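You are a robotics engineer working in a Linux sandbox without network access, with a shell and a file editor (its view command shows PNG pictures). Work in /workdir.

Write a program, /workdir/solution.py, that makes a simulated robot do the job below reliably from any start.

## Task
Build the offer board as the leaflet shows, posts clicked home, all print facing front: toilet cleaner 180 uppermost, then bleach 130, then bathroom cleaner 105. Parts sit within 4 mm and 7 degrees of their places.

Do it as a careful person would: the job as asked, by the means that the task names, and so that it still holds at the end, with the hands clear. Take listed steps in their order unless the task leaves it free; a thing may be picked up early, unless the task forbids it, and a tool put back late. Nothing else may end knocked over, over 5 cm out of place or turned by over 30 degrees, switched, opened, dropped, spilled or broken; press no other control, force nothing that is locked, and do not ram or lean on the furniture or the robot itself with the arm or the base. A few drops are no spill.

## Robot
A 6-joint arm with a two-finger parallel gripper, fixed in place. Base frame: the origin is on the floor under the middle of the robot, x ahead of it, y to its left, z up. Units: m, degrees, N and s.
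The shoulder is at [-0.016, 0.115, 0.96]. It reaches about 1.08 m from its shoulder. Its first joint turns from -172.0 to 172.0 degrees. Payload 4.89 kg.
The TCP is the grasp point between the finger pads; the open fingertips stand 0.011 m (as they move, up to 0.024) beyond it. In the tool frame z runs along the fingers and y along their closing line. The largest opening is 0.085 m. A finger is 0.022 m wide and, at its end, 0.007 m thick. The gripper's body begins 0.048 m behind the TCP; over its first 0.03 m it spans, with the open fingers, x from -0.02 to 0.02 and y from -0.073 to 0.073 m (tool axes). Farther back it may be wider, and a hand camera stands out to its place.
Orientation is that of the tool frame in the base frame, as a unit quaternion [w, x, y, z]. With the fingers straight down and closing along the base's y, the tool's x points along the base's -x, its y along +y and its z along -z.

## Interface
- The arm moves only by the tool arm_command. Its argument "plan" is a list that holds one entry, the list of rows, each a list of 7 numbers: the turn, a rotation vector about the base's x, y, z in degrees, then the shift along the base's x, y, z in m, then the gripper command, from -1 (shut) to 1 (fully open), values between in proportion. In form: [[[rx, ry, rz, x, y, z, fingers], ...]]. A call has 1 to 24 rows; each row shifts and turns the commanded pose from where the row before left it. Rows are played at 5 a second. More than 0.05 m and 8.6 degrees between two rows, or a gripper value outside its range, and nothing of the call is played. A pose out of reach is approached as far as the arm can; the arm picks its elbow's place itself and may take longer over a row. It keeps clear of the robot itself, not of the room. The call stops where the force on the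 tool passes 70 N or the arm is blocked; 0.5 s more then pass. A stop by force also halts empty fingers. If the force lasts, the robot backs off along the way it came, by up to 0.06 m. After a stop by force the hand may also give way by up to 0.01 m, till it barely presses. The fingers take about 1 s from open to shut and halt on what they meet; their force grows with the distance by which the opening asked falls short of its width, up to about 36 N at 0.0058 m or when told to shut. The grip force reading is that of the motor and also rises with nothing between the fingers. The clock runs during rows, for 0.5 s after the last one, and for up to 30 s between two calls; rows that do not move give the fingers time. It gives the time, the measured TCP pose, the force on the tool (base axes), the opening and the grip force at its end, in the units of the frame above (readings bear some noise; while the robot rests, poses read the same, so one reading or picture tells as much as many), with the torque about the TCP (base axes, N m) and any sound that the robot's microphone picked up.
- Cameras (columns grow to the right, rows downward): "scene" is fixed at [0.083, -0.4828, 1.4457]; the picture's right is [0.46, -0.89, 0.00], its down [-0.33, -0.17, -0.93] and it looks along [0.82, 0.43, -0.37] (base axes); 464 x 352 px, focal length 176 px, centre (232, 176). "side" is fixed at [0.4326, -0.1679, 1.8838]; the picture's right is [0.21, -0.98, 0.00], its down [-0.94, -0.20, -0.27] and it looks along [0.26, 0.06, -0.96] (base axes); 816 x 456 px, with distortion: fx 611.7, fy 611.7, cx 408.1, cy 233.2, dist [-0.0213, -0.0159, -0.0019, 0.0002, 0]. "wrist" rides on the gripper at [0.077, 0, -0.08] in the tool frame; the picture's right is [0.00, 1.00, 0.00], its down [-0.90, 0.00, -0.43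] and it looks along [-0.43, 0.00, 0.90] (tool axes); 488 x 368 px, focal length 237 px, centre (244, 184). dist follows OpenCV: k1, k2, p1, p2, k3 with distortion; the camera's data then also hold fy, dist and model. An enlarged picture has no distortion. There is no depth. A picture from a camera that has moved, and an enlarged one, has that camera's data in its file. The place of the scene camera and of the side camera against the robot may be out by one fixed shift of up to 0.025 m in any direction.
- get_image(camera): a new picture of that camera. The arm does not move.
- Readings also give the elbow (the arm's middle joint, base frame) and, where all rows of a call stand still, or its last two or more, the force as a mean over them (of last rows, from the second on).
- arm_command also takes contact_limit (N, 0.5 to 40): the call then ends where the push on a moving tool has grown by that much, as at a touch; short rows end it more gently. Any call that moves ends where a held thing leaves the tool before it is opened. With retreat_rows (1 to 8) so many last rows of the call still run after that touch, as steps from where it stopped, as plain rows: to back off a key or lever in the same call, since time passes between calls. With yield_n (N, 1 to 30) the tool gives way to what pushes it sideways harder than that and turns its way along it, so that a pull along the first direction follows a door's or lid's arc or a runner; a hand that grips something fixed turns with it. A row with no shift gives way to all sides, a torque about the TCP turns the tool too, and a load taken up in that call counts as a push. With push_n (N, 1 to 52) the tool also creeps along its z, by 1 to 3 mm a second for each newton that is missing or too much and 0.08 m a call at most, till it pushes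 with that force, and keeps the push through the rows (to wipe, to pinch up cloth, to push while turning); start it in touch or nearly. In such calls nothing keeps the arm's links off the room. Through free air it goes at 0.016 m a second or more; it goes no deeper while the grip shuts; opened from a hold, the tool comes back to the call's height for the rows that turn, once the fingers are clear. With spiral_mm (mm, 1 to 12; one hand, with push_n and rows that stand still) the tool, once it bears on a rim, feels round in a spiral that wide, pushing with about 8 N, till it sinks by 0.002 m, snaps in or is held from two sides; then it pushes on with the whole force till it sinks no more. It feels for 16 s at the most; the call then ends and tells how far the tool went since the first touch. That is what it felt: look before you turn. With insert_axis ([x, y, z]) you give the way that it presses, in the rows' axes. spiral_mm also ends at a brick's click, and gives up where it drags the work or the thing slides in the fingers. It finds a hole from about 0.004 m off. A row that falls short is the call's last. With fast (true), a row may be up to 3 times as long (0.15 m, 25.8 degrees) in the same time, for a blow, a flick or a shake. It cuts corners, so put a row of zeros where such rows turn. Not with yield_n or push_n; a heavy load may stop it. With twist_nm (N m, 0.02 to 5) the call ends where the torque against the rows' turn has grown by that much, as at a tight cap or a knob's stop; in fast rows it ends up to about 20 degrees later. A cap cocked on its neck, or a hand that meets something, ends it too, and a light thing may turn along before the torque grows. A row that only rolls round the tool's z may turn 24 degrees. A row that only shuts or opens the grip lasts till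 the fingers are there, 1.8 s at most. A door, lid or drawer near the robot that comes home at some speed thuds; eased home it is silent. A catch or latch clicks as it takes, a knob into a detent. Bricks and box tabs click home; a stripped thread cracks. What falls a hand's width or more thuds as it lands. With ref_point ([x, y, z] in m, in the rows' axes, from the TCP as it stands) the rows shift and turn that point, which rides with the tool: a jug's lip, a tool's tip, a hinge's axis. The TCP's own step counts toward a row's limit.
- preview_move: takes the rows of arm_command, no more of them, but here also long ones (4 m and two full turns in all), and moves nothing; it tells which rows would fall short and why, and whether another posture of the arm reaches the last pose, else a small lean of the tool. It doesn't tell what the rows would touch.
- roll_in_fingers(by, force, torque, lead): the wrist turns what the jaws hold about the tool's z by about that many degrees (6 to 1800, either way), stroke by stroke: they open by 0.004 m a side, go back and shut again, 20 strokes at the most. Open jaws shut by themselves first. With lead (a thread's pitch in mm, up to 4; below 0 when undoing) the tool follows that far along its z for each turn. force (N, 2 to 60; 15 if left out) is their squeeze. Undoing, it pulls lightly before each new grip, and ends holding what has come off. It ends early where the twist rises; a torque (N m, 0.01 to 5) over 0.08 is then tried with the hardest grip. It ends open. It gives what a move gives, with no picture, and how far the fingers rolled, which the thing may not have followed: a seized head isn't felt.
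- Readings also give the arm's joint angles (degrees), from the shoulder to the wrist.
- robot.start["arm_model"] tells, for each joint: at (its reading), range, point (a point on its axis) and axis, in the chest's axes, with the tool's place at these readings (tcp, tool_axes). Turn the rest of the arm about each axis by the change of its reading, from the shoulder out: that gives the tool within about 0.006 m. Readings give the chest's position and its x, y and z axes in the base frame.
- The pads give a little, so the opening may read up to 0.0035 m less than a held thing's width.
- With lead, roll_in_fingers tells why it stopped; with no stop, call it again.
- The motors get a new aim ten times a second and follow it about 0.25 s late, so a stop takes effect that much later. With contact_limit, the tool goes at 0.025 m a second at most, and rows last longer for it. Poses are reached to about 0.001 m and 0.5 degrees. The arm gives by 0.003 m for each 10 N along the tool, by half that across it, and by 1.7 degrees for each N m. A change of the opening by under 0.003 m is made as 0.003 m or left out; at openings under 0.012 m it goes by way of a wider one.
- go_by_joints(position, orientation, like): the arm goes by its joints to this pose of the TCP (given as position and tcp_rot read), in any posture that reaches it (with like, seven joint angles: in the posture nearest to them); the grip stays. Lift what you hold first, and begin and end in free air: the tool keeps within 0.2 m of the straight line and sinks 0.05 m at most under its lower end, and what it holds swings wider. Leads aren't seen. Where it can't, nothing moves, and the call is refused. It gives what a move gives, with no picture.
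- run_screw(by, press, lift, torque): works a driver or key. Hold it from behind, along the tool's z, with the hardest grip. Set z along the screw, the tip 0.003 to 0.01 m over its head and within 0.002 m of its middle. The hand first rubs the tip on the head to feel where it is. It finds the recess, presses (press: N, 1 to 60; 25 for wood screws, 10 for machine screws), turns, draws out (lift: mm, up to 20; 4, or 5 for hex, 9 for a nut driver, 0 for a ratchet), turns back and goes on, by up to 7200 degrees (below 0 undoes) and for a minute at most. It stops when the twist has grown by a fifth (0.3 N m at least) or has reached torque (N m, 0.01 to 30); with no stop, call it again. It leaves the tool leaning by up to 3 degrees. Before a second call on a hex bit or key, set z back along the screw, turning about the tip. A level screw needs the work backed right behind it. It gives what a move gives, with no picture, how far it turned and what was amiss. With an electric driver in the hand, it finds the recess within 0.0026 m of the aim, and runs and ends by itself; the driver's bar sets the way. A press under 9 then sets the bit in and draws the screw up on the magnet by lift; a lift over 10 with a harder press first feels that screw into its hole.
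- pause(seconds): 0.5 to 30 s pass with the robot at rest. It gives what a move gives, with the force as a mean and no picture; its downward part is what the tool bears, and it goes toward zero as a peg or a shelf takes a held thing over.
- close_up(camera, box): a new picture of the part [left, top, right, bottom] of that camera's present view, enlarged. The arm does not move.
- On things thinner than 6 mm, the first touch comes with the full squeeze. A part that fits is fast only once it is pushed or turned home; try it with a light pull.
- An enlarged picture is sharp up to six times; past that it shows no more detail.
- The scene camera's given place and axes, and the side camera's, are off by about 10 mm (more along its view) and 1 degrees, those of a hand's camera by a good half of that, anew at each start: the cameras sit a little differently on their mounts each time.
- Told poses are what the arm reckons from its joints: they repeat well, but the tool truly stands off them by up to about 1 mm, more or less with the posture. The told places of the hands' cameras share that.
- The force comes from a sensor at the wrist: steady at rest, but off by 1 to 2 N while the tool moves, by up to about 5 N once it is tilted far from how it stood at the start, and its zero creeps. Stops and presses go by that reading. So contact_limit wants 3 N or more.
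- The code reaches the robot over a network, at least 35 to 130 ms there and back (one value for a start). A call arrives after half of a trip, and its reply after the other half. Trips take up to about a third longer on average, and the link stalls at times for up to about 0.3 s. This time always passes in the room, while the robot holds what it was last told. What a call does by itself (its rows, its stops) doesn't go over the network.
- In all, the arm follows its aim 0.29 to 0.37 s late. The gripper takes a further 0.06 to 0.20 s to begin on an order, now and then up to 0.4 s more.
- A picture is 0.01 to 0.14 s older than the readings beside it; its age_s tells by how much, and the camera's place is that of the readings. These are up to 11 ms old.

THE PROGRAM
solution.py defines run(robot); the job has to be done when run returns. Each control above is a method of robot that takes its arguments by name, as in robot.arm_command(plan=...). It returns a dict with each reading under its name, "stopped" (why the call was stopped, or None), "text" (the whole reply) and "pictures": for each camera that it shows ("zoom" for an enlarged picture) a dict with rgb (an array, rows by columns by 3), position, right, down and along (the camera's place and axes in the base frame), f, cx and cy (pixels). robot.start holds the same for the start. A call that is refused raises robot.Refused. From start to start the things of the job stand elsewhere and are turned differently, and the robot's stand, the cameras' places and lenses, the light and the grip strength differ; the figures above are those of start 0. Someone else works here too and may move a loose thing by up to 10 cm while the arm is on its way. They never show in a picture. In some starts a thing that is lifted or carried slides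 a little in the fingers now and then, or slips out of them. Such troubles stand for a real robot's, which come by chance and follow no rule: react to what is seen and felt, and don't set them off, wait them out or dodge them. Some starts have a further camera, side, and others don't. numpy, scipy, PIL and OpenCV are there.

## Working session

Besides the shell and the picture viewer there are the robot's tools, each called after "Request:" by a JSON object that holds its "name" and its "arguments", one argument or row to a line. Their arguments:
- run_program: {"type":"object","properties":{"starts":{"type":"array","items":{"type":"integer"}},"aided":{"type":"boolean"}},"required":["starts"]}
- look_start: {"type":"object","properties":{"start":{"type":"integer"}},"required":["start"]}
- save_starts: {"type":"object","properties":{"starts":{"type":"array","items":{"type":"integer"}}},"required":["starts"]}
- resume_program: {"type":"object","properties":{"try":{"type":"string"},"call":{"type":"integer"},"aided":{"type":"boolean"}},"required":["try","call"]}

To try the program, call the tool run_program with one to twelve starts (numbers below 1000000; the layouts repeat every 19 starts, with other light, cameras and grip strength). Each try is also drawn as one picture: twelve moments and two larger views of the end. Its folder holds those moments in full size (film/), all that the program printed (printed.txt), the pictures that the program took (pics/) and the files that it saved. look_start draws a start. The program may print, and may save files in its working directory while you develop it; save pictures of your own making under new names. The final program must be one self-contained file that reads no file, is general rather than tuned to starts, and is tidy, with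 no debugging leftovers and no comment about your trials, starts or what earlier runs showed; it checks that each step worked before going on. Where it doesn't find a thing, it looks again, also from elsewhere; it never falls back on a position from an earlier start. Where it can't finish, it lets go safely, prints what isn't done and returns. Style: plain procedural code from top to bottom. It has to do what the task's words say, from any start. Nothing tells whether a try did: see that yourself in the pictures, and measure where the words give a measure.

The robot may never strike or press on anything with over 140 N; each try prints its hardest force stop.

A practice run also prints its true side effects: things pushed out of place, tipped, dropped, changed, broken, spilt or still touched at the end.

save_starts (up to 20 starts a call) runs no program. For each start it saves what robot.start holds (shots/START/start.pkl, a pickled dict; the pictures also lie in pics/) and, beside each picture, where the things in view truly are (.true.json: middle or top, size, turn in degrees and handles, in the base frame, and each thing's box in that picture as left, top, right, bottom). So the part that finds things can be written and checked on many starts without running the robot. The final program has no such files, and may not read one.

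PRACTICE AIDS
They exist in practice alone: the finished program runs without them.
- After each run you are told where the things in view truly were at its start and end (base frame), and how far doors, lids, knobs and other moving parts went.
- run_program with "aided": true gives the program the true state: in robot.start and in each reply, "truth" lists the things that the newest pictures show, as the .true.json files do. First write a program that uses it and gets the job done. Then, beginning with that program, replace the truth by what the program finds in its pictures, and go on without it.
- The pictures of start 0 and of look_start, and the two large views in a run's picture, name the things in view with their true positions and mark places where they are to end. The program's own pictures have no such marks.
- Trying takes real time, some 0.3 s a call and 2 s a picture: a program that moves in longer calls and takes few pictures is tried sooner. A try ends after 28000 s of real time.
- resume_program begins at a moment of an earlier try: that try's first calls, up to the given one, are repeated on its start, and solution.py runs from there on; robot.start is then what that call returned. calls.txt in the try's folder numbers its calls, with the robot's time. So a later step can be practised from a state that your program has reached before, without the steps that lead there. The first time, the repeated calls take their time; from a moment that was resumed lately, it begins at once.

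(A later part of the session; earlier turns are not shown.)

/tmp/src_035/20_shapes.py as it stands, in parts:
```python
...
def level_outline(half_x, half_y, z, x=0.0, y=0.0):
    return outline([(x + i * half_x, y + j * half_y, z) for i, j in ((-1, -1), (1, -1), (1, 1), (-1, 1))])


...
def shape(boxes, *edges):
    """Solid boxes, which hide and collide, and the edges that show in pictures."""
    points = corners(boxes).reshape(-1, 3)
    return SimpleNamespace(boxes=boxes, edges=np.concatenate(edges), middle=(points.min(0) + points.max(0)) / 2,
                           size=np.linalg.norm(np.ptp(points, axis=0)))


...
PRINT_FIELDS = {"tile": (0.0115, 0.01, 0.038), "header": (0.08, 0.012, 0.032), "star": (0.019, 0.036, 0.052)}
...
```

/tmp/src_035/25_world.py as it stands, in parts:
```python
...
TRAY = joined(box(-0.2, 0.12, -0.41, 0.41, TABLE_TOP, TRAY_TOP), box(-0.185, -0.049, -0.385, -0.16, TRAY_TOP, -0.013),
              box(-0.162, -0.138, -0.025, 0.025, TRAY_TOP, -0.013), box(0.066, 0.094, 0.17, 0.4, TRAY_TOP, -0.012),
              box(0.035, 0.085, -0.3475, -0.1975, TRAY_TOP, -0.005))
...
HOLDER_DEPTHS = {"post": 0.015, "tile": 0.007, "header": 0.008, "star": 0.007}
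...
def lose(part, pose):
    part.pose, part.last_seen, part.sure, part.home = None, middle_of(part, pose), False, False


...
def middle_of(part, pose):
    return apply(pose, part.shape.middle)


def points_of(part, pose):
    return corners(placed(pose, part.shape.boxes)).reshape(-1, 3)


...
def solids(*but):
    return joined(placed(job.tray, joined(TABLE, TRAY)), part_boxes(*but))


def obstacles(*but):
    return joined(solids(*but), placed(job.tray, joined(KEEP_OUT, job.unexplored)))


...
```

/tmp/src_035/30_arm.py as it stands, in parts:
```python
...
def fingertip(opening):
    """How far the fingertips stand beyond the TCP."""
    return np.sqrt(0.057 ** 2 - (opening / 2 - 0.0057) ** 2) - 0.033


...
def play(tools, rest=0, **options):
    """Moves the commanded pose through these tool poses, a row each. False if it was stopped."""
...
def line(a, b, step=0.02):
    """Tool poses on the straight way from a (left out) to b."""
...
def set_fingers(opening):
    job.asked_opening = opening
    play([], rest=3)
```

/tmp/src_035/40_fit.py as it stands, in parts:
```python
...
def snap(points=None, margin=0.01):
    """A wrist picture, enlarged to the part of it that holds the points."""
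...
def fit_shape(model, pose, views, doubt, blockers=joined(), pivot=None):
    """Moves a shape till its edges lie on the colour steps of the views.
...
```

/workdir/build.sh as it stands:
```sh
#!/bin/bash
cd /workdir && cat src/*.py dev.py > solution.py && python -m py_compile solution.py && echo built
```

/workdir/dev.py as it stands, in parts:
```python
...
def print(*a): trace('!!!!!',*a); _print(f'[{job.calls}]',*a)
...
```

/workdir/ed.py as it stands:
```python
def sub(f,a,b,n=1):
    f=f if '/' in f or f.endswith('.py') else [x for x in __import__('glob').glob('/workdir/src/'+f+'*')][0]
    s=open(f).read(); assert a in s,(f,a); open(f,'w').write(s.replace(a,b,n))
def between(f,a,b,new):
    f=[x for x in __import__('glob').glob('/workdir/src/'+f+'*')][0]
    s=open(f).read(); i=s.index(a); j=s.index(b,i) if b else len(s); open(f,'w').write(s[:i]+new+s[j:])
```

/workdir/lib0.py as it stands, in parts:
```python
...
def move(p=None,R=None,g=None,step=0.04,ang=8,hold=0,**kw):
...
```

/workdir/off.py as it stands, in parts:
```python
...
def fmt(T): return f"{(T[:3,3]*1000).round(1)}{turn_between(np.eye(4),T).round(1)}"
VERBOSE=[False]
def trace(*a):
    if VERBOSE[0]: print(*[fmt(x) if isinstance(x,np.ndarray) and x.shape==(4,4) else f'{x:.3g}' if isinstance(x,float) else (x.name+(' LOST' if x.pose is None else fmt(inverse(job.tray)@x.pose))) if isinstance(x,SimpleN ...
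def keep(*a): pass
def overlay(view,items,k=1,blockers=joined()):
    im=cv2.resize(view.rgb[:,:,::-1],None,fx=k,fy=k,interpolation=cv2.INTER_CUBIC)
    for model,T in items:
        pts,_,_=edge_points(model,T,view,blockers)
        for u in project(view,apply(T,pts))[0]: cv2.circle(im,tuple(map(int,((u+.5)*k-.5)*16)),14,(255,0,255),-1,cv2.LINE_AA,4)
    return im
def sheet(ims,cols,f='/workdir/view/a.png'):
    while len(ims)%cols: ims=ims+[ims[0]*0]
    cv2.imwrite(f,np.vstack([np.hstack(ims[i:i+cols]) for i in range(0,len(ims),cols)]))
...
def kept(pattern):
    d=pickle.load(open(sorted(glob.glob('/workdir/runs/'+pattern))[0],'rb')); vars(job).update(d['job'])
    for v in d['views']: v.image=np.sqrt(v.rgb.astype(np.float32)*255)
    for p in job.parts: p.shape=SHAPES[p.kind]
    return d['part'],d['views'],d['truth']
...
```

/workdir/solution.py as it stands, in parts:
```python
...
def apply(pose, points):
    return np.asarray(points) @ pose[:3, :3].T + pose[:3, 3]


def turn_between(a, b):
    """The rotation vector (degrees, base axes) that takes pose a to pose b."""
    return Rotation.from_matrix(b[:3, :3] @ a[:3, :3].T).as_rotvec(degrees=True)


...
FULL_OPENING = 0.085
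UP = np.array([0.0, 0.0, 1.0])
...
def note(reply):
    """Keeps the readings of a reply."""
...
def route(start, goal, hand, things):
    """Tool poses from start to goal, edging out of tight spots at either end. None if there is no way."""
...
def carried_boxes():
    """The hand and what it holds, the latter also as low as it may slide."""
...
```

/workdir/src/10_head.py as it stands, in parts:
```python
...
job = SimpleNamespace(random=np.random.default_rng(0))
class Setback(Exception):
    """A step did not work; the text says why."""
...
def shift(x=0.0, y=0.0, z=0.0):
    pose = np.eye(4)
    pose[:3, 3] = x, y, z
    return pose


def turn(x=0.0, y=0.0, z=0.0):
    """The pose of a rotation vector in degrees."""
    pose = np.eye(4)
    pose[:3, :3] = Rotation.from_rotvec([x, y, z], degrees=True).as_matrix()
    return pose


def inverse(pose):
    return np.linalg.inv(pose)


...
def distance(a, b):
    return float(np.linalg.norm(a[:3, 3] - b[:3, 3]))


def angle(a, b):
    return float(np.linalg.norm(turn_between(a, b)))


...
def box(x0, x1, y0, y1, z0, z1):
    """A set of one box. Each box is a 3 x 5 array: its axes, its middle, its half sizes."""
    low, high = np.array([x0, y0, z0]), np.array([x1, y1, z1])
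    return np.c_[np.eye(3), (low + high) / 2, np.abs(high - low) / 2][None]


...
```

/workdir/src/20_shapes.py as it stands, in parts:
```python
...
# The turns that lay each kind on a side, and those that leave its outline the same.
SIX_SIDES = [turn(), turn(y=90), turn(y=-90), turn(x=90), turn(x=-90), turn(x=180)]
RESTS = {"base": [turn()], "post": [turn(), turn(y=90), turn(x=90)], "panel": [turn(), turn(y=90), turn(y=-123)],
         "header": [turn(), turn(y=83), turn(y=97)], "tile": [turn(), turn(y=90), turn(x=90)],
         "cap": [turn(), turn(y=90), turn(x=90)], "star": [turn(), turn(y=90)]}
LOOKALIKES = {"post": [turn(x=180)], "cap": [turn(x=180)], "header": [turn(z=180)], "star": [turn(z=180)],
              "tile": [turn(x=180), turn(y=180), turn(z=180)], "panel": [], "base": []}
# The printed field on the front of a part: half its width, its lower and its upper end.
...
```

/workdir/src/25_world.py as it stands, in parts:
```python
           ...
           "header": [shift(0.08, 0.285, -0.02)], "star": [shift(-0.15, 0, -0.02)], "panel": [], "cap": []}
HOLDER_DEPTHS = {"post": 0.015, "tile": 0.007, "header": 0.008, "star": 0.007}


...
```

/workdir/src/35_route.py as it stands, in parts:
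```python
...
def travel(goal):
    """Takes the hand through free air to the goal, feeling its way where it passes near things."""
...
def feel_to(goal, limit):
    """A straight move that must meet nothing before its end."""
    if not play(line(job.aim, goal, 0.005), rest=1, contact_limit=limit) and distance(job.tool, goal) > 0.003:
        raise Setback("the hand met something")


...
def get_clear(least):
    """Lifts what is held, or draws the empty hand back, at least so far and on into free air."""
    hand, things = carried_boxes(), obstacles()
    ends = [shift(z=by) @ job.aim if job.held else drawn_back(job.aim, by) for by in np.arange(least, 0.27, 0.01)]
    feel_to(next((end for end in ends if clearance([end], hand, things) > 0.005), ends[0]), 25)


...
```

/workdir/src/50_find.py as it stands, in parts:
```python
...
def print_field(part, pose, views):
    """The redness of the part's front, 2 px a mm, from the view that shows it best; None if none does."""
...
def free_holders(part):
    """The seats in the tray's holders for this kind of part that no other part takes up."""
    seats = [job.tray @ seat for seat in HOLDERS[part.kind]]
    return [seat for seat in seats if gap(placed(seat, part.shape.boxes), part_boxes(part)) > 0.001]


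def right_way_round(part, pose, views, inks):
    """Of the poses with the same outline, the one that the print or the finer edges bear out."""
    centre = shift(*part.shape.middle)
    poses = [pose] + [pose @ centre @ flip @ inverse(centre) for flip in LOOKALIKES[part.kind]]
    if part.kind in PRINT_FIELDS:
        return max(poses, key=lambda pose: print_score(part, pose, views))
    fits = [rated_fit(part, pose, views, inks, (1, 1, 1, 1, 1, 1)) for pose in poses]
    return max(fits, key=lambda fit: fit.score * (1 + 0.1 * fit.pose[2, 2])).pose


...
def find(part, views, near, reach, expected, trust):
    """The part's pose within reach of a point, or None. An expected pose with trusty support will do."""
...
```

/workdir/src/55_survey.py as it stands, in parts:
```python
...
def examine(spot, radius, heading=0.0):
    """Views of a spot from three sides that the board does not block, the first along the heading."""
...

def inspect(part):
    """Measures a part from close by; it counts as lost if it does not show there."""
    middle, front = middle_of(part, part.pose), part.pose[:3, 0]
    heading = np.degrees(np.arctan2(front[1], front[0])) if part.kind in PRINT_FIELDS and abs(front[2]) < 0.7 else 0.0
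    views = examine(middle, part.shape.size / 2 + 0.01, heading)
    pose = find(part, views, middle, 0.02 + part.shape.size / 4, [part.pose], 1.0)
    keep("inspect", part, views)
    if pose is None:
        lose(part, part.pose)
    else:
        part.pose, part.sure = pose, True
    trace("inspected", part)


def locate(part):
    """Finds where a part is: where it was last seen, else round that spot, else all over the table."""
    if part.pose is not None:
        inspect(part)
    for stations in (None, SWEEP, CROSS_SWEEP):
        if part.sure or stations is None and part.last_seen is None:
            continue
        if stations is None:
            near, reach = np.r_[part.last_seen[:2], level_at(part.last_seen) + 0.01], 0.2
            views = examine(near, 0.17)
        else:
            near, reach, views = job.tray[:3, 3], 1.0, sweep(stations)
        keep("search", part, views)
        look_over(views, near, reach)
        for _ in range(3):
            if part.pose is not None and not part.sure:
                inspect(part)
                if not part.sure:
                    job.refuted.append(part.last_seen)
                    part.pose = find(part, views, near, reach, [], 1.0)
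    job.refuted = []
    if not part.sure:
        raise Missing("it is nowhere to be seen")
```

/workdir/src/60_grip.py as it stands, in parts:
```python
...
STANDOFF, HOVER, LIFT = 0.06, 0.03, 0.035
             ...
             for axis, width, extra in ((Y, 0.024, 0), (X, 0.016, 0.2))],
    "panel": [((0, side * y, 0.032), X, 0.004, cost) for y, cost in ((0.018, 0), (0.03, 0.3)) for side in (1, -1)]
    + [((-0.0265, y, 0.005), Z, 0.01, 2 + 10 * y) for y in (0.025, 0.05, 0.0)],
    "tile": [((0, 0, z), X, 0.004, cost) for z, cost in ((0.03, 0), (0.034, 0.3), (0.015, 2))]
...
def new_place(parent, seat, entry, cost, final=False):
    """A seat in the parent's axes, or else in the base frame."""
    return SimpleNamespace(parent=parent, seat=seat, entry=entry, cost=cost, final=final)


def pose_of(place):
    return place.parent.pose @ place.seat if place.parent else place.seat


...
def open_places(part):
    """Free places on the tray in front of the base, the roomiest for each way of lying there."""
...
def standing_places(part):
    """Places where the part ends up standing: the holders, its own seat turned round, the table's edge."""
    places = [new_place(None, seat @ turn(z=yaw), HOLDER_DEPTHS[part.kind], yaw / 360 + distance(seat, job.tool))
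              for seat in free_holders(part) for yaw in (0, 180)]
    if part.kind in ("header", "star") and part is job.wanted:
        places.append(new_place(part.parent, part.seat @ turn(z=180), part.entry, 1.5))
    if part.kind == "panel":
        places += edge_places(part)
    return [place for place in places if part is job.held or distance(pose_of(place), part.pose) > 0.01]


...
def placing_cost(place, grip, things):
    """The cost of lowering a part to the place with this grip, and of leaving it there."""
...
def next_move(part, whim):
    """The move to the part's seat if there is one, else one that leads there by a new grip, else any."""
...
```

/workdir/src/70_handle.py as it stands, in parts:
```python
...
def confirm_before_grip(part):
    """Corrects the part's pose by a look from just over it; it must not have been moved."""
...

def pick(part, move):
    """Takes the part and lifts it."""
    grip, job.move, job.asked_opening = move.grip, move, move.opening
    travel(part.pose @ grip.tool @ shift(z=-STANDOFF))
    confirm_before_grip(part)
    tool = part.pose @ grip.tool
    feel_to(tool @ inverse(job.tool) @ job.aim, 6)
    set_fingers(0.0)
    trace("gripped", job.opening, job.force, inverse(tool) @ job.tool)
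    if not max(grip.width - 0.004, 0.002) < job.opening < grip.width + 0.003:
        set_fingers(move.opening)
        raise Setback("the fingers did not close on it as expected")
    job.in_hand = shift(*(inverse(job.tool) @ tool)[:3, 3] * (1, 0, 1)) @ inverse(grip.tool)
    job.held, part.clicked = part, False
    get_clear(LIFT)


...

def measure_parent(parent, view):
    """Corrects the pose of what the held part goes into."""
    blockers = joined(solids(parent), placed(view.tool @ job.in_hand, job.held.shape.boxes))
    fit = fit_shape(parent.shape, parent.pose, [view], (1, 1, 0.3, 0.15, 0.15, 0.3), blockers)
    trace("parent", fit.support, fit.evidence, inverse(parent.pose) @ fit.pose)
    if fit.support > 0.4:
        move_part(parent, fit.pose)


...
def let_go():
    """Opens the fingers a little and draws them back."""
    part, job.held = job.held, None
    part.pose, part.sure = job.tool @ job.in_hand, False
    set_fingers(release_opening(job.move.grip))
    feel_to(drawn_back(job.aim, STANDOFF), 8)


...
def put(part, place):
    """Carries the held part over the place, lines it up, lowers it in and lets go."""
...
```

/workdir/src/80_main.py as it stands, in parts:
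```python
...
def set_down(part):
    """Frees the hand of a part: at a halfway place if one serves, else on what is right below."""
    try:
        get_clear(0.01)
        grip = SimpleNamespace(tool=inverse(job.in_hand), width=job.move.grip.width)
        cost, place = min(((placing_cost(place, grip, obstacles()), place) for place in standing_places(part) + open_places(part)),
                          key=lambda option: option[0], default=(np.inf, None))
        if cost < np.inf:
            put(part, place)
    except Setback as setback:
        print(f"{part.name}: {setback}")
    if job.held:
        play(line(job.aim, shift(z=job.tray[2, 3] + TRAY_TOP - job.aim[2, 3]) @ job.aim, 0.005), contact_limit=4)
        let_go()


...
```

```bash
cd /workdir && python /tmp/tips.py 036; awk -F'[][]' '$2>=120 && $2<=150' runs/036_start96/log.txt | grep -v "press\|settle\|find" | cut -c1-210 | head -30
```

```text
('low', 1.3) [-8, -7, 0, 0, 0, 0, 0, 0, 4, 4]
('low', 2.3) [-3, 0]
('up', -0.7) [-8]
('up', 0.3) [-6, -3, -3, 6]
('up', 1.3) [-9, -9, -9, -8, -8, -6, -6, -5, -5, -5, -5, -5, -4, -4, -4, -4, -4, -4, -4, -4, -4, -4, -4, -4, -4, -4, -4, -3, -3, -3, -3, -3, -3, -3, -3, -3, -3, -3, -3, -3, -3, -3, -3, -3, -2, -2, -2, -1, -1, -1, -1, -1, 3, 3, 3, 3, 3, 3, 3, 3, 3, 3, 3, 3, 3, 3, 4, 4, 4, 4, 4, 4, 4, 4, 4, 4, 4, 4, 4, 4, 4, 5, 6, 6, 6]
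('up', 2.3) [-3, -3, -2, -2, 3, 3, 4, 4, 6]
drag up [-9, -9, -9, -9, -9, -9, -9, -9, -9, -9, -9, -9, -9, -9, -9, -9, -9, -9, -9, -9, -9, -9, -9, -9, -9, -8, -5, -1, 6, 6, 6, 6, 6]
upset ('low', False, -3) 3 0
upset ('low', False, 0) 55 0
upset ('low', False, 3) 4 0
upset ('low', True, -3) 1 0
upset ('low', True, 0) 44 0
upset ('low', True, 3) 10 0
upset ('up', False, -6) 3 0
upset ('up', False, -3) 37 0
upset ('up', False, 0) 15 0
upset ('up', False, 3) 33 4
upset ('up', True, -6) 1 1
upset ('up', True, -3) 11 3
upset ('up', True, 0) 4 0
upset ('up', True, 3) 21 7
[121] inspected bathroom cleaner panel [-87.8 324.1 -22. ][ -0.   0. 177.] sure err[ 1. -0. -1.] tilt 0/0
[121] move bathroom cleaner panel [-87.8 324.1 -22. ][ -0.   0. 177.] sure err[ 1. -0. -1.] tilt 0/0 0.222 [-0.  18.  48.9][-127.3  127.3    0. ] to final
[123] before grip 0.549 0.948 22.8 [ 0.5 -0.6 -0.1][ 0.1 -0.   0. ] other 23.7 [ 0.5 -0.6 -0.1][ 0.1 -0.   0. ]
[125] gripped 0.004 [-0.5 -0.4  1. ] [-0.3 -0.   0.4][0.  0.2 0.2]
[130] in hand 0.293 -0.314 [ 0.4  0.1 -0.2][ 0.2 -0.2  0.2]  0.328 1.21 [-0.2 -0.3 -8.2][-0.6  0.2 -0.1]
[130] !!!!! bathroom cleaner panel: it does not show in the fingers as expected
[133] in hand 0.163 -5.81 [ 0.   0.1 -0. ][0.1 0.1 0. ]  0.214 -3.66 [ -0.2   0.8 -21. ][ 0.7  0.  -0.2]
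[133] !!!!! bathroom cleaner panel: it does not show in the fingers as expected
[137] ===== bathroom cleaner panel [-87.3 155.7 -21.9][ 0.2 -0.1  0.1] err[  0. -99.  -0.] tilt 0/0
[144] inspected bathroom cleaner panel [-87. 255. -22.][-0.  -0.  -0.1] sure err[ 0.  0. -1.] tilt 0/0
[144] move bathroom cleaner panel [-87. 255. -22.][-0.  -0.  -0.1] sure err[ 0.  0. -1.] tilt 0/0 0.385 [  0.  -18.   48.9][127.3 127.3   0. ] to final
[146] before grip 0.482 0.939 15.3 [-0.3 -1.8  0. ][-0.  -0.   0.1] other 15.9 [-0.3 -1.8 -0. ][0.  0.  0.1]
[148] gripped 0.004 [-0.8  0.1  0.4] [ 0.5  0.1 -0.3][-0.3  0.2 -0.1]
```

```bash
cd /workdir && awk -F'[][]' '$2>=236 && $2<=276' runs/036_start92/log.txt | grep -v "press\|settle\|find" | cut -c1-210 | head -40; awk -F'[][]' '$2>=485 && $2<=560' runs/036_start92/log.txt | grep -v "press\|settle\|find\|rim\|down" | cut -c1-210 | head -40; cat > /tmp/e2.py <<'E'
exec(open('/workdir/off.py').read())
ims=[]
for k in ['036_start92/k0279_hand.pkl','036_start92/k0329_hand.pkl','036_start96/k0130_hand.pkl','036_start96/k0133_hand.pkl']:
    part,views,tr=kept(k)
    v=views[0]
    P=v.tool@job.in_hand
    c=middle_of(part,P)
    t=min(tr,key=lambda t:np.linalg.norm(c-t['centre'])); print(c,t)
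    ims.append(overlay(v,[(part.shape,P)]+([(part.parent.shape,part.parent.pose)]),1.3))
    if part.digit: print([t for t in tr if 'blue' in t['name']], middle_of(part.parent,part.parent.pose))
sheet(ims,2)
E
python /tmp/e2.py
```

```text
[237] before grip 0.579 0.829 21.8 [ 0.5 -1.   0.1][ 0.1 -0.2  0. ] other 22.6 [ 0.5 -1.1  0. ][ 0.1 -0.2  0. ]
[239] gripped 0.004 [-0.2 -0.1  0.5] [0.1 0.6 0.5][-0.2 -0.  -0. ]
[245] in hand 0.707 14.7 [0.3 0.1 0.5][0.1 0.  0.1]  0.711 14.8 [0.3 0.2 0.7][0.2 0.  0.1]
[245] parent 0.801 5.75 [-0.2  0.3 -0. ][0. 0. 0.]
[251] down [ 0.2 -0.6  0.2][0.1 0.2 0. ] [-0.3 -0.   1.3]
[253] seated [ 0.3 -0.6  0.2][0.1 0.2 0. ]
[256] left 0.525 0.783 [ 0.2 -0.1  0.6][ 0.1 -0.2  0.1]
[256] ===== bleach panel [-0.1 -0.3 50.9][ 0.1 -0.2  0.1] sure err[-0. -0.  0.] tilt 0/0
[256] ===== figure 1 for the bleach [-165.9 -227.6    0. ][-90.    1.3  -1.3] sure err[-0.  0. -2.] tilt 90/90
[256] move figure 1 for the bleach [-165.9 -227.6    0. ][-90.    1.3  -1.3] sure err[-0.  0. -2.] tilt 90/90 1.95 [ -0.  -12.3  41.9][-100.8  100.8   41.8] to [-117. -185.  -20.][  0.   0. 180.]
[259] before grip 0.774 0.793 18.1 [-0.1 -0.2 -1.3][-0.   0.2  0.1] other 18.3 [-0.1 -0.2 -1.3][-0.   0.2  0. ]
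[261] gripped 0.0048 [-0.1 -0.9  0.6] [ 0.2 -0.3 -1.6][-0.1  0.1  0.3]
[267] in hand 0.659 11.1 [ 0.3 -0.5  0.4][ 0.1 -0.8  0.1]  0.667 11.4 [ 0.3 -0.6  0.6][ 0.5 -0.8  0.1]
[270] down [ 0.1 -0.   8.3][ 0.2 -0.1 -0.3] [ 0.3 -0.1  1.1]
[276] down [-0.1 -0.   1.2][ 0.2 -0.1 -0.3] [0.4 0.2 1.2]
[489] in hand 0.489 6.27 [-0.   0.1  0.5][ 0.1 -0.  -0. ]  0.542 8.03 [-0.   0.9  1.9][ 1.9 -0.1 -0. ]
[494] !!!!! figure 1 for the bleach: it does not go in
[498] ===== figure 1 for the bleach [-115.6 -183.1  -12.2][  0.1   0.  179.9] err[ 1. 17.  6.] tilt 0/90
[508] inspected figure 1 for the bleach [-116.6 -219.2    0. ][  0.4 127.1 127.1] sure err[-0.  1. -2.] tilt 90/90
[508] move figure 1 for the bleach [-116.6 -219.2    0. ][  0.4 127.1 127.1] sure err[-0.  1. -2.] tilt 90/90 1.56 [ 0.   9.1 44.6][110.4 110.4 -29.6] to [-117. -185.  -20.][ 0.  0. -0.]
[511] before grip 0.842 0.985 25 [ 0.2 -0.1 -1.3][-0.2  0.2  0.1] other 25.1 [ 0.2 -0.2 -1.3][-0.2  0.2  0.1]
[513] gripped 0.0048 [0.2 0.  2.7] [ 1.2  0.2 -0.8][-0.1  0.   0.1]
[518] in hand 0.684 12.4 [ 0.6 -0.1  0.2][-0.  -0.6  0.2]  0.685 12.4 [ 0.6 -0.1  0.2][-0.  -0.6  0.2]
[529] in hand 0.607 10.4 [0.1 0.1 1. ][ 0.2 -0.1  0.1]  0.608 10.4 [0.1 0.5 1.1][ 0.3 -0.1  0.1]
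[545] in hand 0.64 11.5 [-0.   0.   0.9][0.1 0.  0. ]  0.64 11.5 [-0.  -0.1  0.8][0.1 0.  0. ]
[559] in hand 0.639 11.5 [0.  0.2 0.9][ 0.1 -0.1  0. ]  0.639 11.5 [0.  0.2 1. ][ 0.1 -0.1  0. ]
[ 0.7004 -0.1361  0.7773] {'name': 'figure one tile', 'centre': [0.7, -0.135, 0.779], 'size': [0.026, 0.005, 0.04], 'yaw': -91.0, 'tilt': 180, 'foot_top_z': [0.759, 0.799]}
[{'name': 'blue offer panel', 'centre': [0.799, 0.049, 0.846], 'size': [0.215, 0.03, 0.05], 'yaw': -90.0, 'tilt': 1, 'foot_top_z': [0.821, 0.871]}] [0.7987 0.0486 0.8456]
[ 0.6997 -0.1364  0.7773] {'name': 'figure one tile', 'centre': [0.7, -0.135, 0.779], 'size': [0.026, 0.005, 0.04], 'yaw': -91.0, 'tilt': 179, 'foot_top_z': [0.759, 0.799]}
[{'name': 'blue offer panel', 'centre': [0.799, 0.049, 0.846], 'size': [0.215, 0.03, 0.05], 'yaw': -90.0, 'tilt': 1, 'foot_top_z': [0.821, 0.871]}] [0.7987 0.0486 0.8456]
[ 0.6986 -0.0521  1.0257] {'name': 'orange offer panel', 'centre': [0.698, 0.047, 1.025], 'size': [0.215, 0.03, 0.05], 'yaw': -90.0, 'tilt': 1, 'foot_top_z': [0.999, 1.051]}
[0.6121 0.103  0.8025] {'name': 'orange offer panel', 'centre': [0.612, 0.202, 0.803], 'size': [0.215, 0.03, 0.05], 'yaw': -90.0, 'tilt': 0, 'foot_top_z': [0.777, 0.828]}
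```

View /workdir/view/a.png

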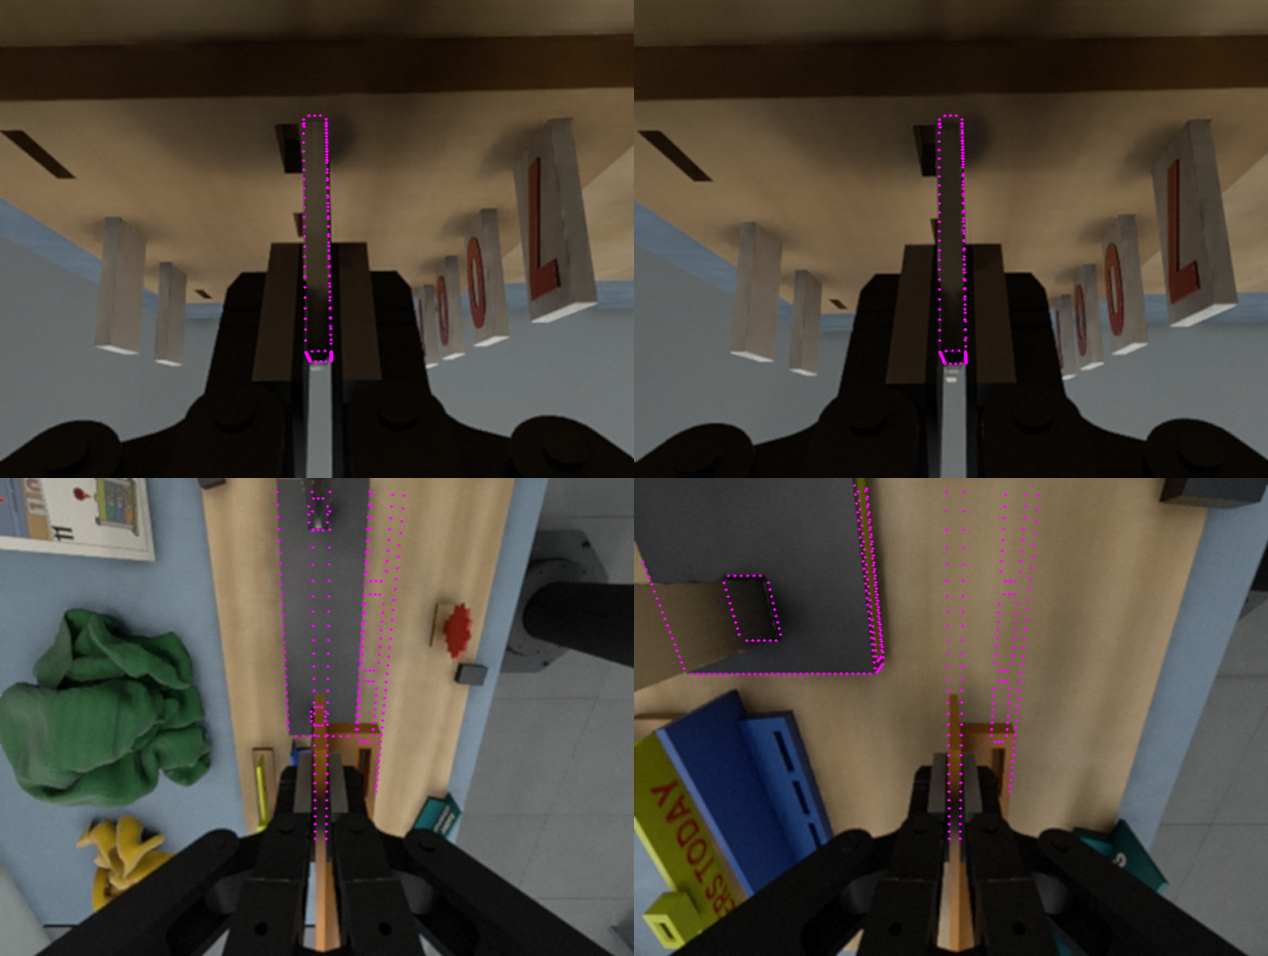

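```bash
cd /workdir && ls runs/036_start92 | grep -E "k01[4-6]|k02[0-6]" | tr '\n' ' '; cat > /tmp/e2.py <<'E'
exec(open('/workdir/off.py').read())
ims=[]
for k in ['036_start96/k0123_before.pkl','036_start92/k0259_before.pkl']:
    part,views,tr=kept(k)
    v=views[0]
    P=part.pose
    c=middle_of(part,P)
    t=min(tr,key=lambda t:np.linalg.norm(c-t['centre'])); print(c,t)
    ims.append(overlay(v,[(part.shape,P)],1.3))
f=sorted(glob.glob('/workdir/runs/036_start92/k01[4-6]*_inspect.pkl'))[0]
part,views,tr=kept(f[14:])
print(f,fmt(inverse(job.tray)@part.pose))
for v in views[:2]: ims.append(overlay(v,[(part.shape,part.pose)],1.3))
sheet(ims,2)
E
python /tmp/e2.py
```

```text
ck0201.pkl ck0226.pkl ck0256.pkl k0142_before.pkl k0154_search.pkl k0163_inspect.pkl k0165_before.pkl k0201_print.pkl k0203_before.pkl k0210_hand.pkl k0222_left.pkl k0226_print.pkl k0234_inspect.pkl k0237_before.pkl k0245_hand.pkl k0256_left.pkl k0259_before.pkl k0267_hand.pkl [0.6375 0.2715 0.7734] {'name': 'orange offer panel', 'centre': [0.637, 0.272, 0.774], 'size': [0.215, 0.03, 0.05], 'yaw': 87.0, 'tilt': 0, 'foot_top_z': [0.749, 0.799]}
[ 0.647  -0.159   0.7703] {'name': 'figure one tile', 'centre': [0.647, -0.159, 0.772], 'size': [0.026, 0.005, 0.04], 'yaw': -179.0, 'tilt': 90, 'foot_top_z': [0.759, 0.785]}
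/workdir/runs/036_start92/k0163_inspect.pkl [-164.4 -228.3    8.8][ -9.4 119.6 124.9]
```

View /workdir/view/a.png

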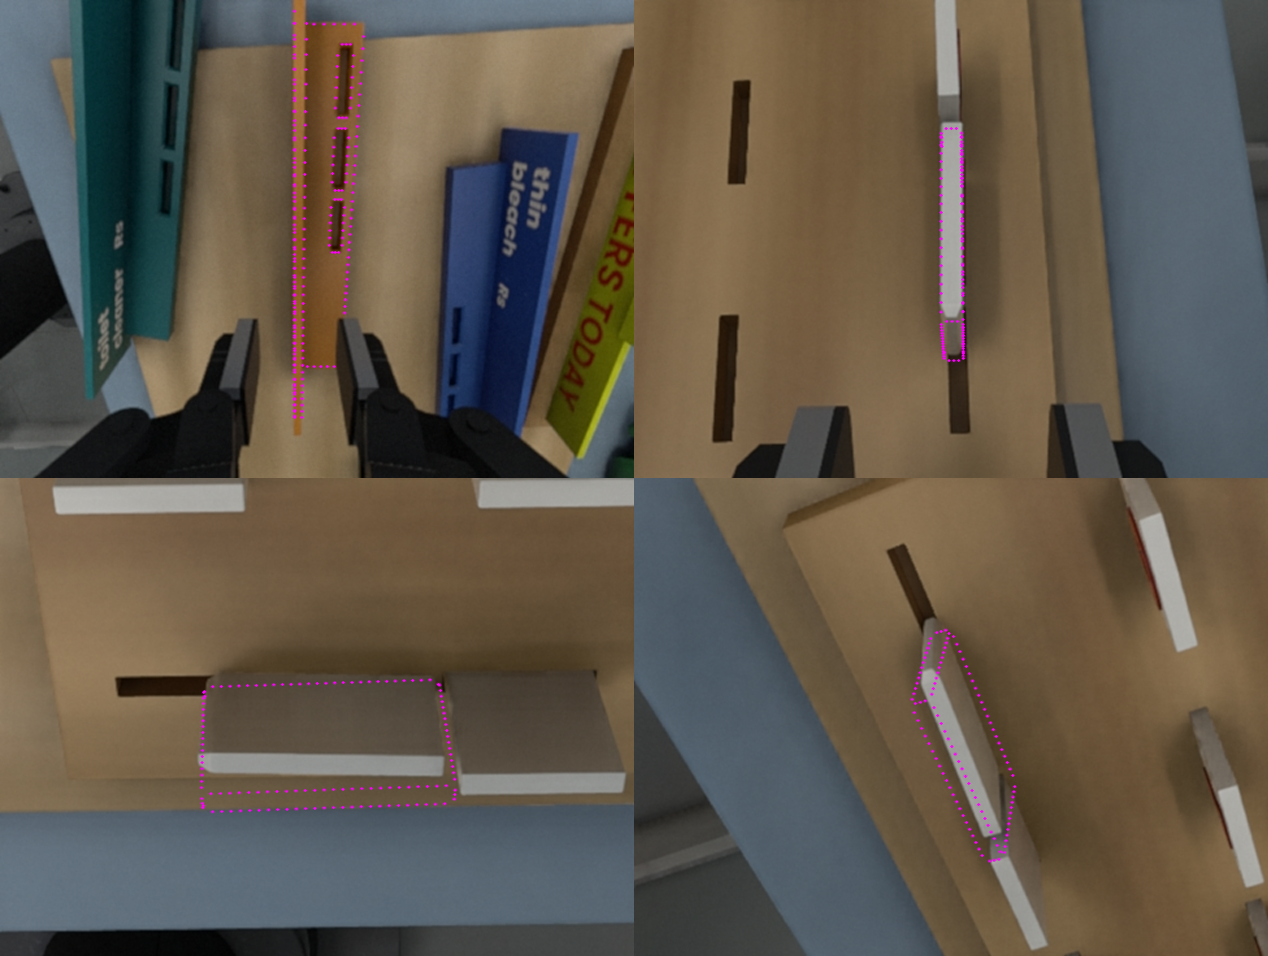

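```bash
cd /workdir && cat > /tmp/e3.py <<'E'
exec(open('/workdir/off.py').read())
import os
res={}
for f in sorted(glob.glob('/workdir/runs/036_start9[4578]/k*_before.pkl')):
    part,views,tr=kept(f[14:])
    if part.kind!='tile' or job.calls<250: continue
    v=views[0]; best=[]
    for hx in (0.002,0.0022,0.0024,0.0026,0.003):
        for hy in (0.0132,0.0135,0.014,0.0145):
            sh=shape(TRAY,*[level_outline(hx,hy,-0.013,s[0,3],s[1,3]) for s in free_holders.__globals__['HOLDERS']['tile'] if any(distance(job.tray@s,q)<1e-6 for q in free_holders(job.base.__class__(kind='tile',shape=part.shape)))])
            fit=fit_shape(sh,job.tray,[v],(1,1,.3,.1,.1,.3),solids(),part.pose)
            best.append((round(fit.support,2),hx,hy,round(fit.weight,1),fmt(inverse(part.pose)@fit.pose@inverse(job.tray)@part.pose)))
    if max(best)[3]>4: print(f[-22:],max(best))
E
python /tmp/e3.py
```

```text
art94/k0255_before.pkl (0.83, 0.002, 0.0135, 15.3, '[-1.1 -0.6  0.1][-0.  0.  0.]')
art94/k0275_before.pkl (0.75, 0.002, 0.0132, 28.7, '[-1.1 -1.8  0.3][-0.   0.1 -0.2]')
art94/k0323_before.pkl (0.83, 0.002, 0.0135, 16.1, '[-0.5 -0.2  0.1][-0.  0. -0.]')
art94/k0346_before.pkl (0.67, 0.002, 0.0145, 22.2, '[-0.4 -2.   0.2][-0.  -0.  -0.2]')
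art94/k0367_before.pkl (0.61, 0.002, 0.0135, 26.0, '[-0.3 -1.4  0.3][-0.   0.  -0.1]')
art95/k0256_before.pkl (0.86, 0.0022, 0.0135, 16.0, '[-0.5 -0.6  0.1][-0.  0.  0.]')
art95/k0278_before.pkl (0.89, 0.0022, 0.0135, 19.3, '[-0.5 -0.5  0.1][-0.   0.  -0.1]')
art95/k0320_before.pkl (0.83, 0.0022, 0.014, 16.3, '[-0.6 -0.8 -0.1][ 0.  -0.   0.1]')
art95/k0338_before.pkl (0.82, 0.002, 0.0145, 21.1, '[ 0.2 -1.6  0.4][-0.  -0.  -0.1]')
art95/k0358_before.pkl (0.77, 0.002, 0.014, 26.4, '[-0.3 -1.2  0.4][-0.   0.   0.2]')
art97/k0258_before.pkl (0.92, 0.0022, 0.014, 7.9, '[0.1 1.2 0. ][ 0.  0. -0.]')
art97/k0277_before.pkl (0.82, 0.002, 0.0135, 15.3, '[-0.6 -0.7  0.1][-0.  0.  0.]')
art97/k0297_before.pkl (0.63, 0.002, 0.014, 35.2, '[-1.2 -1.2  0.3][-0.   0.  -0.2]')
art97/k0344_before.pkl (0.8, 0.0022, 0.0132, 8.8, '[-0.1  0.1 -0. ][-0. -0. -0.]')
art97/k0365_before.pkl (0.91, 0.002, 0.0132, 5.2, '[0.5 0.6 0.1][ 0. -0.  0.]')
art97/k0385_before.pkl (0.77, 0.002, 0.0135, 26.7, '[-0.8 -0.9  0.6][-0.1  0.  -0.1]')
art98/k0264_before.pkl (0.86, 0.002, 0.0135, 26.6, '[-0.4 -0.9  0.5][-0.1  0.1 -0.1]')
art98/k0318_before.pkl (0.81, 0.002, 0.0135, 16.3, '[-0.4 -0.3  0.1][-0.  0.  0.]')
art98/k0344_before.pkl (0.81, 0.002, 0.0145, 21.6, '[ 0.3 -1.7  0.5][-0.  -0.  -0.2]')
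art98/k0368_before.pkl (0.83, 0.002, 0.0135, 27.3, '[-0.2 -0.7  0.5][-0.1  0.   0. ]')
art98/k0427_before.pkl (0.92, 0.0022, 0.0132, 4.1, '[0.5 0.3 0. ][ 0. -0. -0.]')
```

```bash
cd /workdir && cp -r src /tmp/src_036 && python - <<'E'
exec(open('ed.py').read())
sub('20','''LOOKALIKES = {"post": [turn(x=180)], "cap": [turn(x=180)], "header": [turn(z=180)], "star": [turn(z=180)],
              "tile": [turn(x=180), turn(y=180), turn(z=180)], "panel": [], "base": []}''','''FLIPS = [turn(x=180), turn(y=180), turn(z=180)]
LOOKALIKES = {"post": FLIPS[:1], "cap": FLIPS[:1], "header": FLIPS[2:], "star": FLIPS[2:], "tile": FLIPS, "panel": FLIPS}''')
sub('20','''SIX_SIDES = [turn(), turn(y=90), turn(y=-90), turn(x=90), turn(x=-90), turn(x=180)]
''','')
sub('20','''RESTS = {"base": [turn()], "post"''','''RESTS = {"post"''')
sub('50','''    centre = shift(*part.shape.middle)
    poses = [pose] +''','''    centre = shift(*part.shape.boxes[0, :, 3])
    poses = [pose] +''')
sub('60','''for y, cost in ((0.018, 0), (0.03, 0.3)) for side in (1, -1)]''','''for side in (1, -1)
              for y, cost in ((0.018, 0), (0.03, 0.3), (0.046, 1), (0.065, 2))]''')
sub('25','''HOLDER_DEPTHS = {"post": 0.015, "tile": 0.007, "header": 0.008, "star": 0.007}
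''','''# The slots in the holders: half their sizes in x and y, and their depth.
HOLDER_SLOTS = {"post": (0.0082, 0.0122, 0.015), "tile": (0.0021, 0.0135, 0.007), "header": (0.0021, 0.108, 0.008),
                "star": (0.0021, 0.0085, 0.007)}
''')
sub('60','''    places = [new_place(None, seat @ turn(z=yaw), HOLDER_DEPTHS[part.kind], yaw / 360 + distance(seat, job.tool))
              for seat in free_holders(part) for yaw in (0, 180)]
''','''    places = []
    for seat, yaw in product(free_holders(part), (0, 180)):
        half_x, half_y, depth = HOLDER_SLOTS[part.kind]
        slot = shape(box(-half_x, half_x, -half_y, half_y, -0.002, 0), level_outline(half_x, half_y, depth))
        holder = SimpleNamespace(shape=slot, pose=seat)
        places.append(new_place(holder, turn(z=yaw), depth, yaw / 360 + distance(seat, job.tool)))
''')
between('55','def inspect(part):','def locate(part):','''def inspect(part):
    """Measures a part from close by, with its print in view if it stands. It is lost if it does not show."""
    views = []
    for _ in range(2):
        middle, front = middle_of(part, part.pose), part.pose[:3, 0]
        faces_aside = part.kind in PRINT_FIELDS and abs(front[2]) < 0.7
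        views += examine(middle, part.shape.size / 2 + 0.01, np.degrees(np.arctan2(front[1], front[0])) * faces_aside)
        pose = find(part, views, middle, 0.02 + part.shape.size / 4, [part.pose], 1.0)
        keep("inspect", part, views)
        if pose is None:
            lose(part, part.pose)
            trace("inspected", part)
            return
        part.pose, part.sure = pose, True
        trace("inspected", part)
        if not part.digit or abs(pose[2, 0]) > 0.7 or print_field(part, pose, views) is not None:
            return


''')
between('70','def pick(part, move):','def measure_parent(','''def fit_in_hand(view, depths=np.arange(0, 0.025, 0.003), benefit=0.1):
    """A fit of the held part, and whether it has slid down by one of the depths or turned in the fingers."""
    part, pose, things = job.held, view.tool @ job.in_hand, solids()
    pivot = view.tool @ shift(z=fingertip(job.opening) - 0.007)
    firm = fit_shape(part.shape, pose, [view], (0.6, 0.6, 0.8, 0.4, 0.7, 0.4), things, pivot)
    seeds = [shift(z=-sunk) @ pivot @ turn(y=swung) @ inverse(pivot) @ pose
             for sunk, swung in product(depths, (0, 4, -4, 9, -9))]
    fits = [fit_shape(part.shape, seed, [view], (0.7, 0.6, 1.2, 0.4, 1.8, 0.4), things, pivot) for seed in seeds]
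    slid = max(fits, key=lambda fit: fit.support * min(fit.weight / max(firm.weight, 1), 1) ** 0.5
               - 0.01 * angle(fit.pose, pose))
    best = slid if slid.support > firm.support + benefit else firm
    trace("in hand", firm.support, firm.evidence, inverse(pose) @ firm.pose, "SLID" if best is slid else "", slid.support, slid.evidence, inverse(pose) @ slid.pose)
    keep("hand", part, [view])
    if best.support < 0.3:
        raise Setback("it does not show in the fingers as expected")
    return best, best is slid


def measure_in_hand(view, *options):
    """Corrects how the held part sits in the fingers. True if it has slid."""
    fit, slid = fit_in_hand(view, *options)
    job.in_hand = inverse(view.tool) @ fit.pose
    return slid


def pick(part, move):
    """Takes the part and lifts it. If it is not in the fingers as planned, it is put back."""
    grip, job.move, job.asked_opening = move.grip, move, move.opening
    travel(part.pose @ grip.tool @ shift(z=-STANDOFF))
    confirm_before_grip(part)
    tool = part.pose @ grip.tool
    feel_to(tool @ inverse(job.tool) @ job.aim, 6)
    set_fingers(0.0)
    trace("gripped", job.opening, job.force, inverse(tool) @ job.tool)
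    if not max(grip.width - 0.004, 0.002) < job.opening < grip.width + 0.003:
        set_fingers(move.opening)
        raise Setback("the fingers did not close on it as expected")
    job.in_hand = shift(*(inverse(job.tool) @ tool)[:3, 3] * (1, 0, 1)) @ inverse(grip.tool)
    job.held, part.clicked, taken_at = part, False, job.aim
    get_clear(LIFT)
    if part.kind in ("panel", "header"):
        try:
            fit_in_hand(snap(points_of(part, job.tool @ job.in_hand), 0.02))
        except Setback:
            play(line(job.aim, taken_at, 0.005), contact_limit=4)
            let_go()
            raise


''')
sub('80','''        cost, place = min(((placing_cost(place, grip, obstacles()), place) for place in standing_places(part) + open_places(part)),
                          key=lambda option: option[0], default=(np.inf, None))
        if cost < np.inf:
            put(part, place)
''','''        places = open_places(part) + (standing_places(part) if job.move.place.final else [])
        costs = [placing_cost(place, grip, obstacles()) for place in places]
        if min(costs, default=np.inf) < np.inf:
            put(part, places[np.argmin(costs)])
''')
E
cat > /tmp/e4.py <<'E'
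exec(open('/workdir/off.py').read())
VERBOSE[0]=True
part,views,tr=kept('036_start90/k0323_inspect.pkl')
pose=find(part,views,middle_of(part,part.pose),0.07,[part.pose],1.0)
print(fmt(inverse(job.tray)@pose), middle_of(part,pose))
part.pose=pose
t=time.time(); m=next_move(part,0); print(time.time()-t,m and (m.cost,fmt(m.grip.tool),m.place.final,m.place.entry,fmt(inverse(job.tray)@pose_of(m.place))))
E
python /tmp/e4.py
```

```text
find toilet cleaner panel ['0.41/0.89/30', '0.45/0.68/19', '0.25/0.49/4', '0.41/0.64/15', '0.43/0.61/16', '0.26/0.78/9', '0.26/0.65/8', '0.24/0.74/6', '0.26/0.64/8']
[-109.1   -2.5    0.2][  0.5 -53.2   0.6] [ 0.6254 -0.054   0.7753]
1.1120312213897705 (np.float64(1.6268277191748015), '[-0.  48.9 48.6][122.  122.  -10.7]', True, 0.1005, '[ -0.4   0.1 100.4][ 0.  0. -0.]')
```

```bash
cd /workdir && cat >> dev.py <<'E'


# ---- practice only: drop carried parts on purpose, to exercise the recovery
DROPS=None
_dropped={}; _given_up=set(); _travel=travel; _fit_part=fit_part
def travel(goal):
    p=job.held
    if DROPS and p is not None and job.move.place.final and p.name not in _dropped:
        if not hasattr(job,'rng'): job.rng=np.random.default_rng(int(abs(job.mount[0,3]*1e9))%100000)
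        _dropped[p.name]=job.rng.random()<DROPS.get(p.kind,0)
        path=route(job.aim,goal,carried_boxes(),obstacles()) if _dropped[p.name] else None
        if path:
            k=int(job.rng.integers(0,min(len(path),22)))
            f0=-1.0; f1=2*(job.opening+0.02)/FULL_OPENING-1
            tools=[job.aim]+path[:k+2]
            rows=[[*turn_between(a,b).tolist(),*(b[:3,3]-a[:3,3]).tolist(),f0 if i<k else f1] for i,(a,b) in enumerate(zip(tools,tools[1:]))]
            job.held=None
            note(job.robot.arm_command(plan=[rows])); job.aim=job.tool; job.asked_opening=job.opening
            set_fingers(job.move.grip.width+0.02)
            lose(p,job.tool@job.in_hand); trace('DROPPED at',k,'of',len(path),(apply(inverse(job.tray),p.last_seen)*1000))
            raise Setback('forced drop')
    _travel(goal)
def fit_part(part):
    if part.name in _given_up: return True
    ok=_fit_part(part)
    if not ok and DROPS and part.kind in('tile','cap','star'):
        trace('!!!!! GIVEN UP',part); _given_up.add(part.name); return True
    return ok
_stand_up=stand_up
def stand_up(kind): return True if DROPS else _stand_up(kind)
E
./build.sh && echo "DROPS=dict(post=.3,panel=.6,tile=.45,header=.7,cap=.6,star=.7)" >> solution.py
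```

```text
built
```

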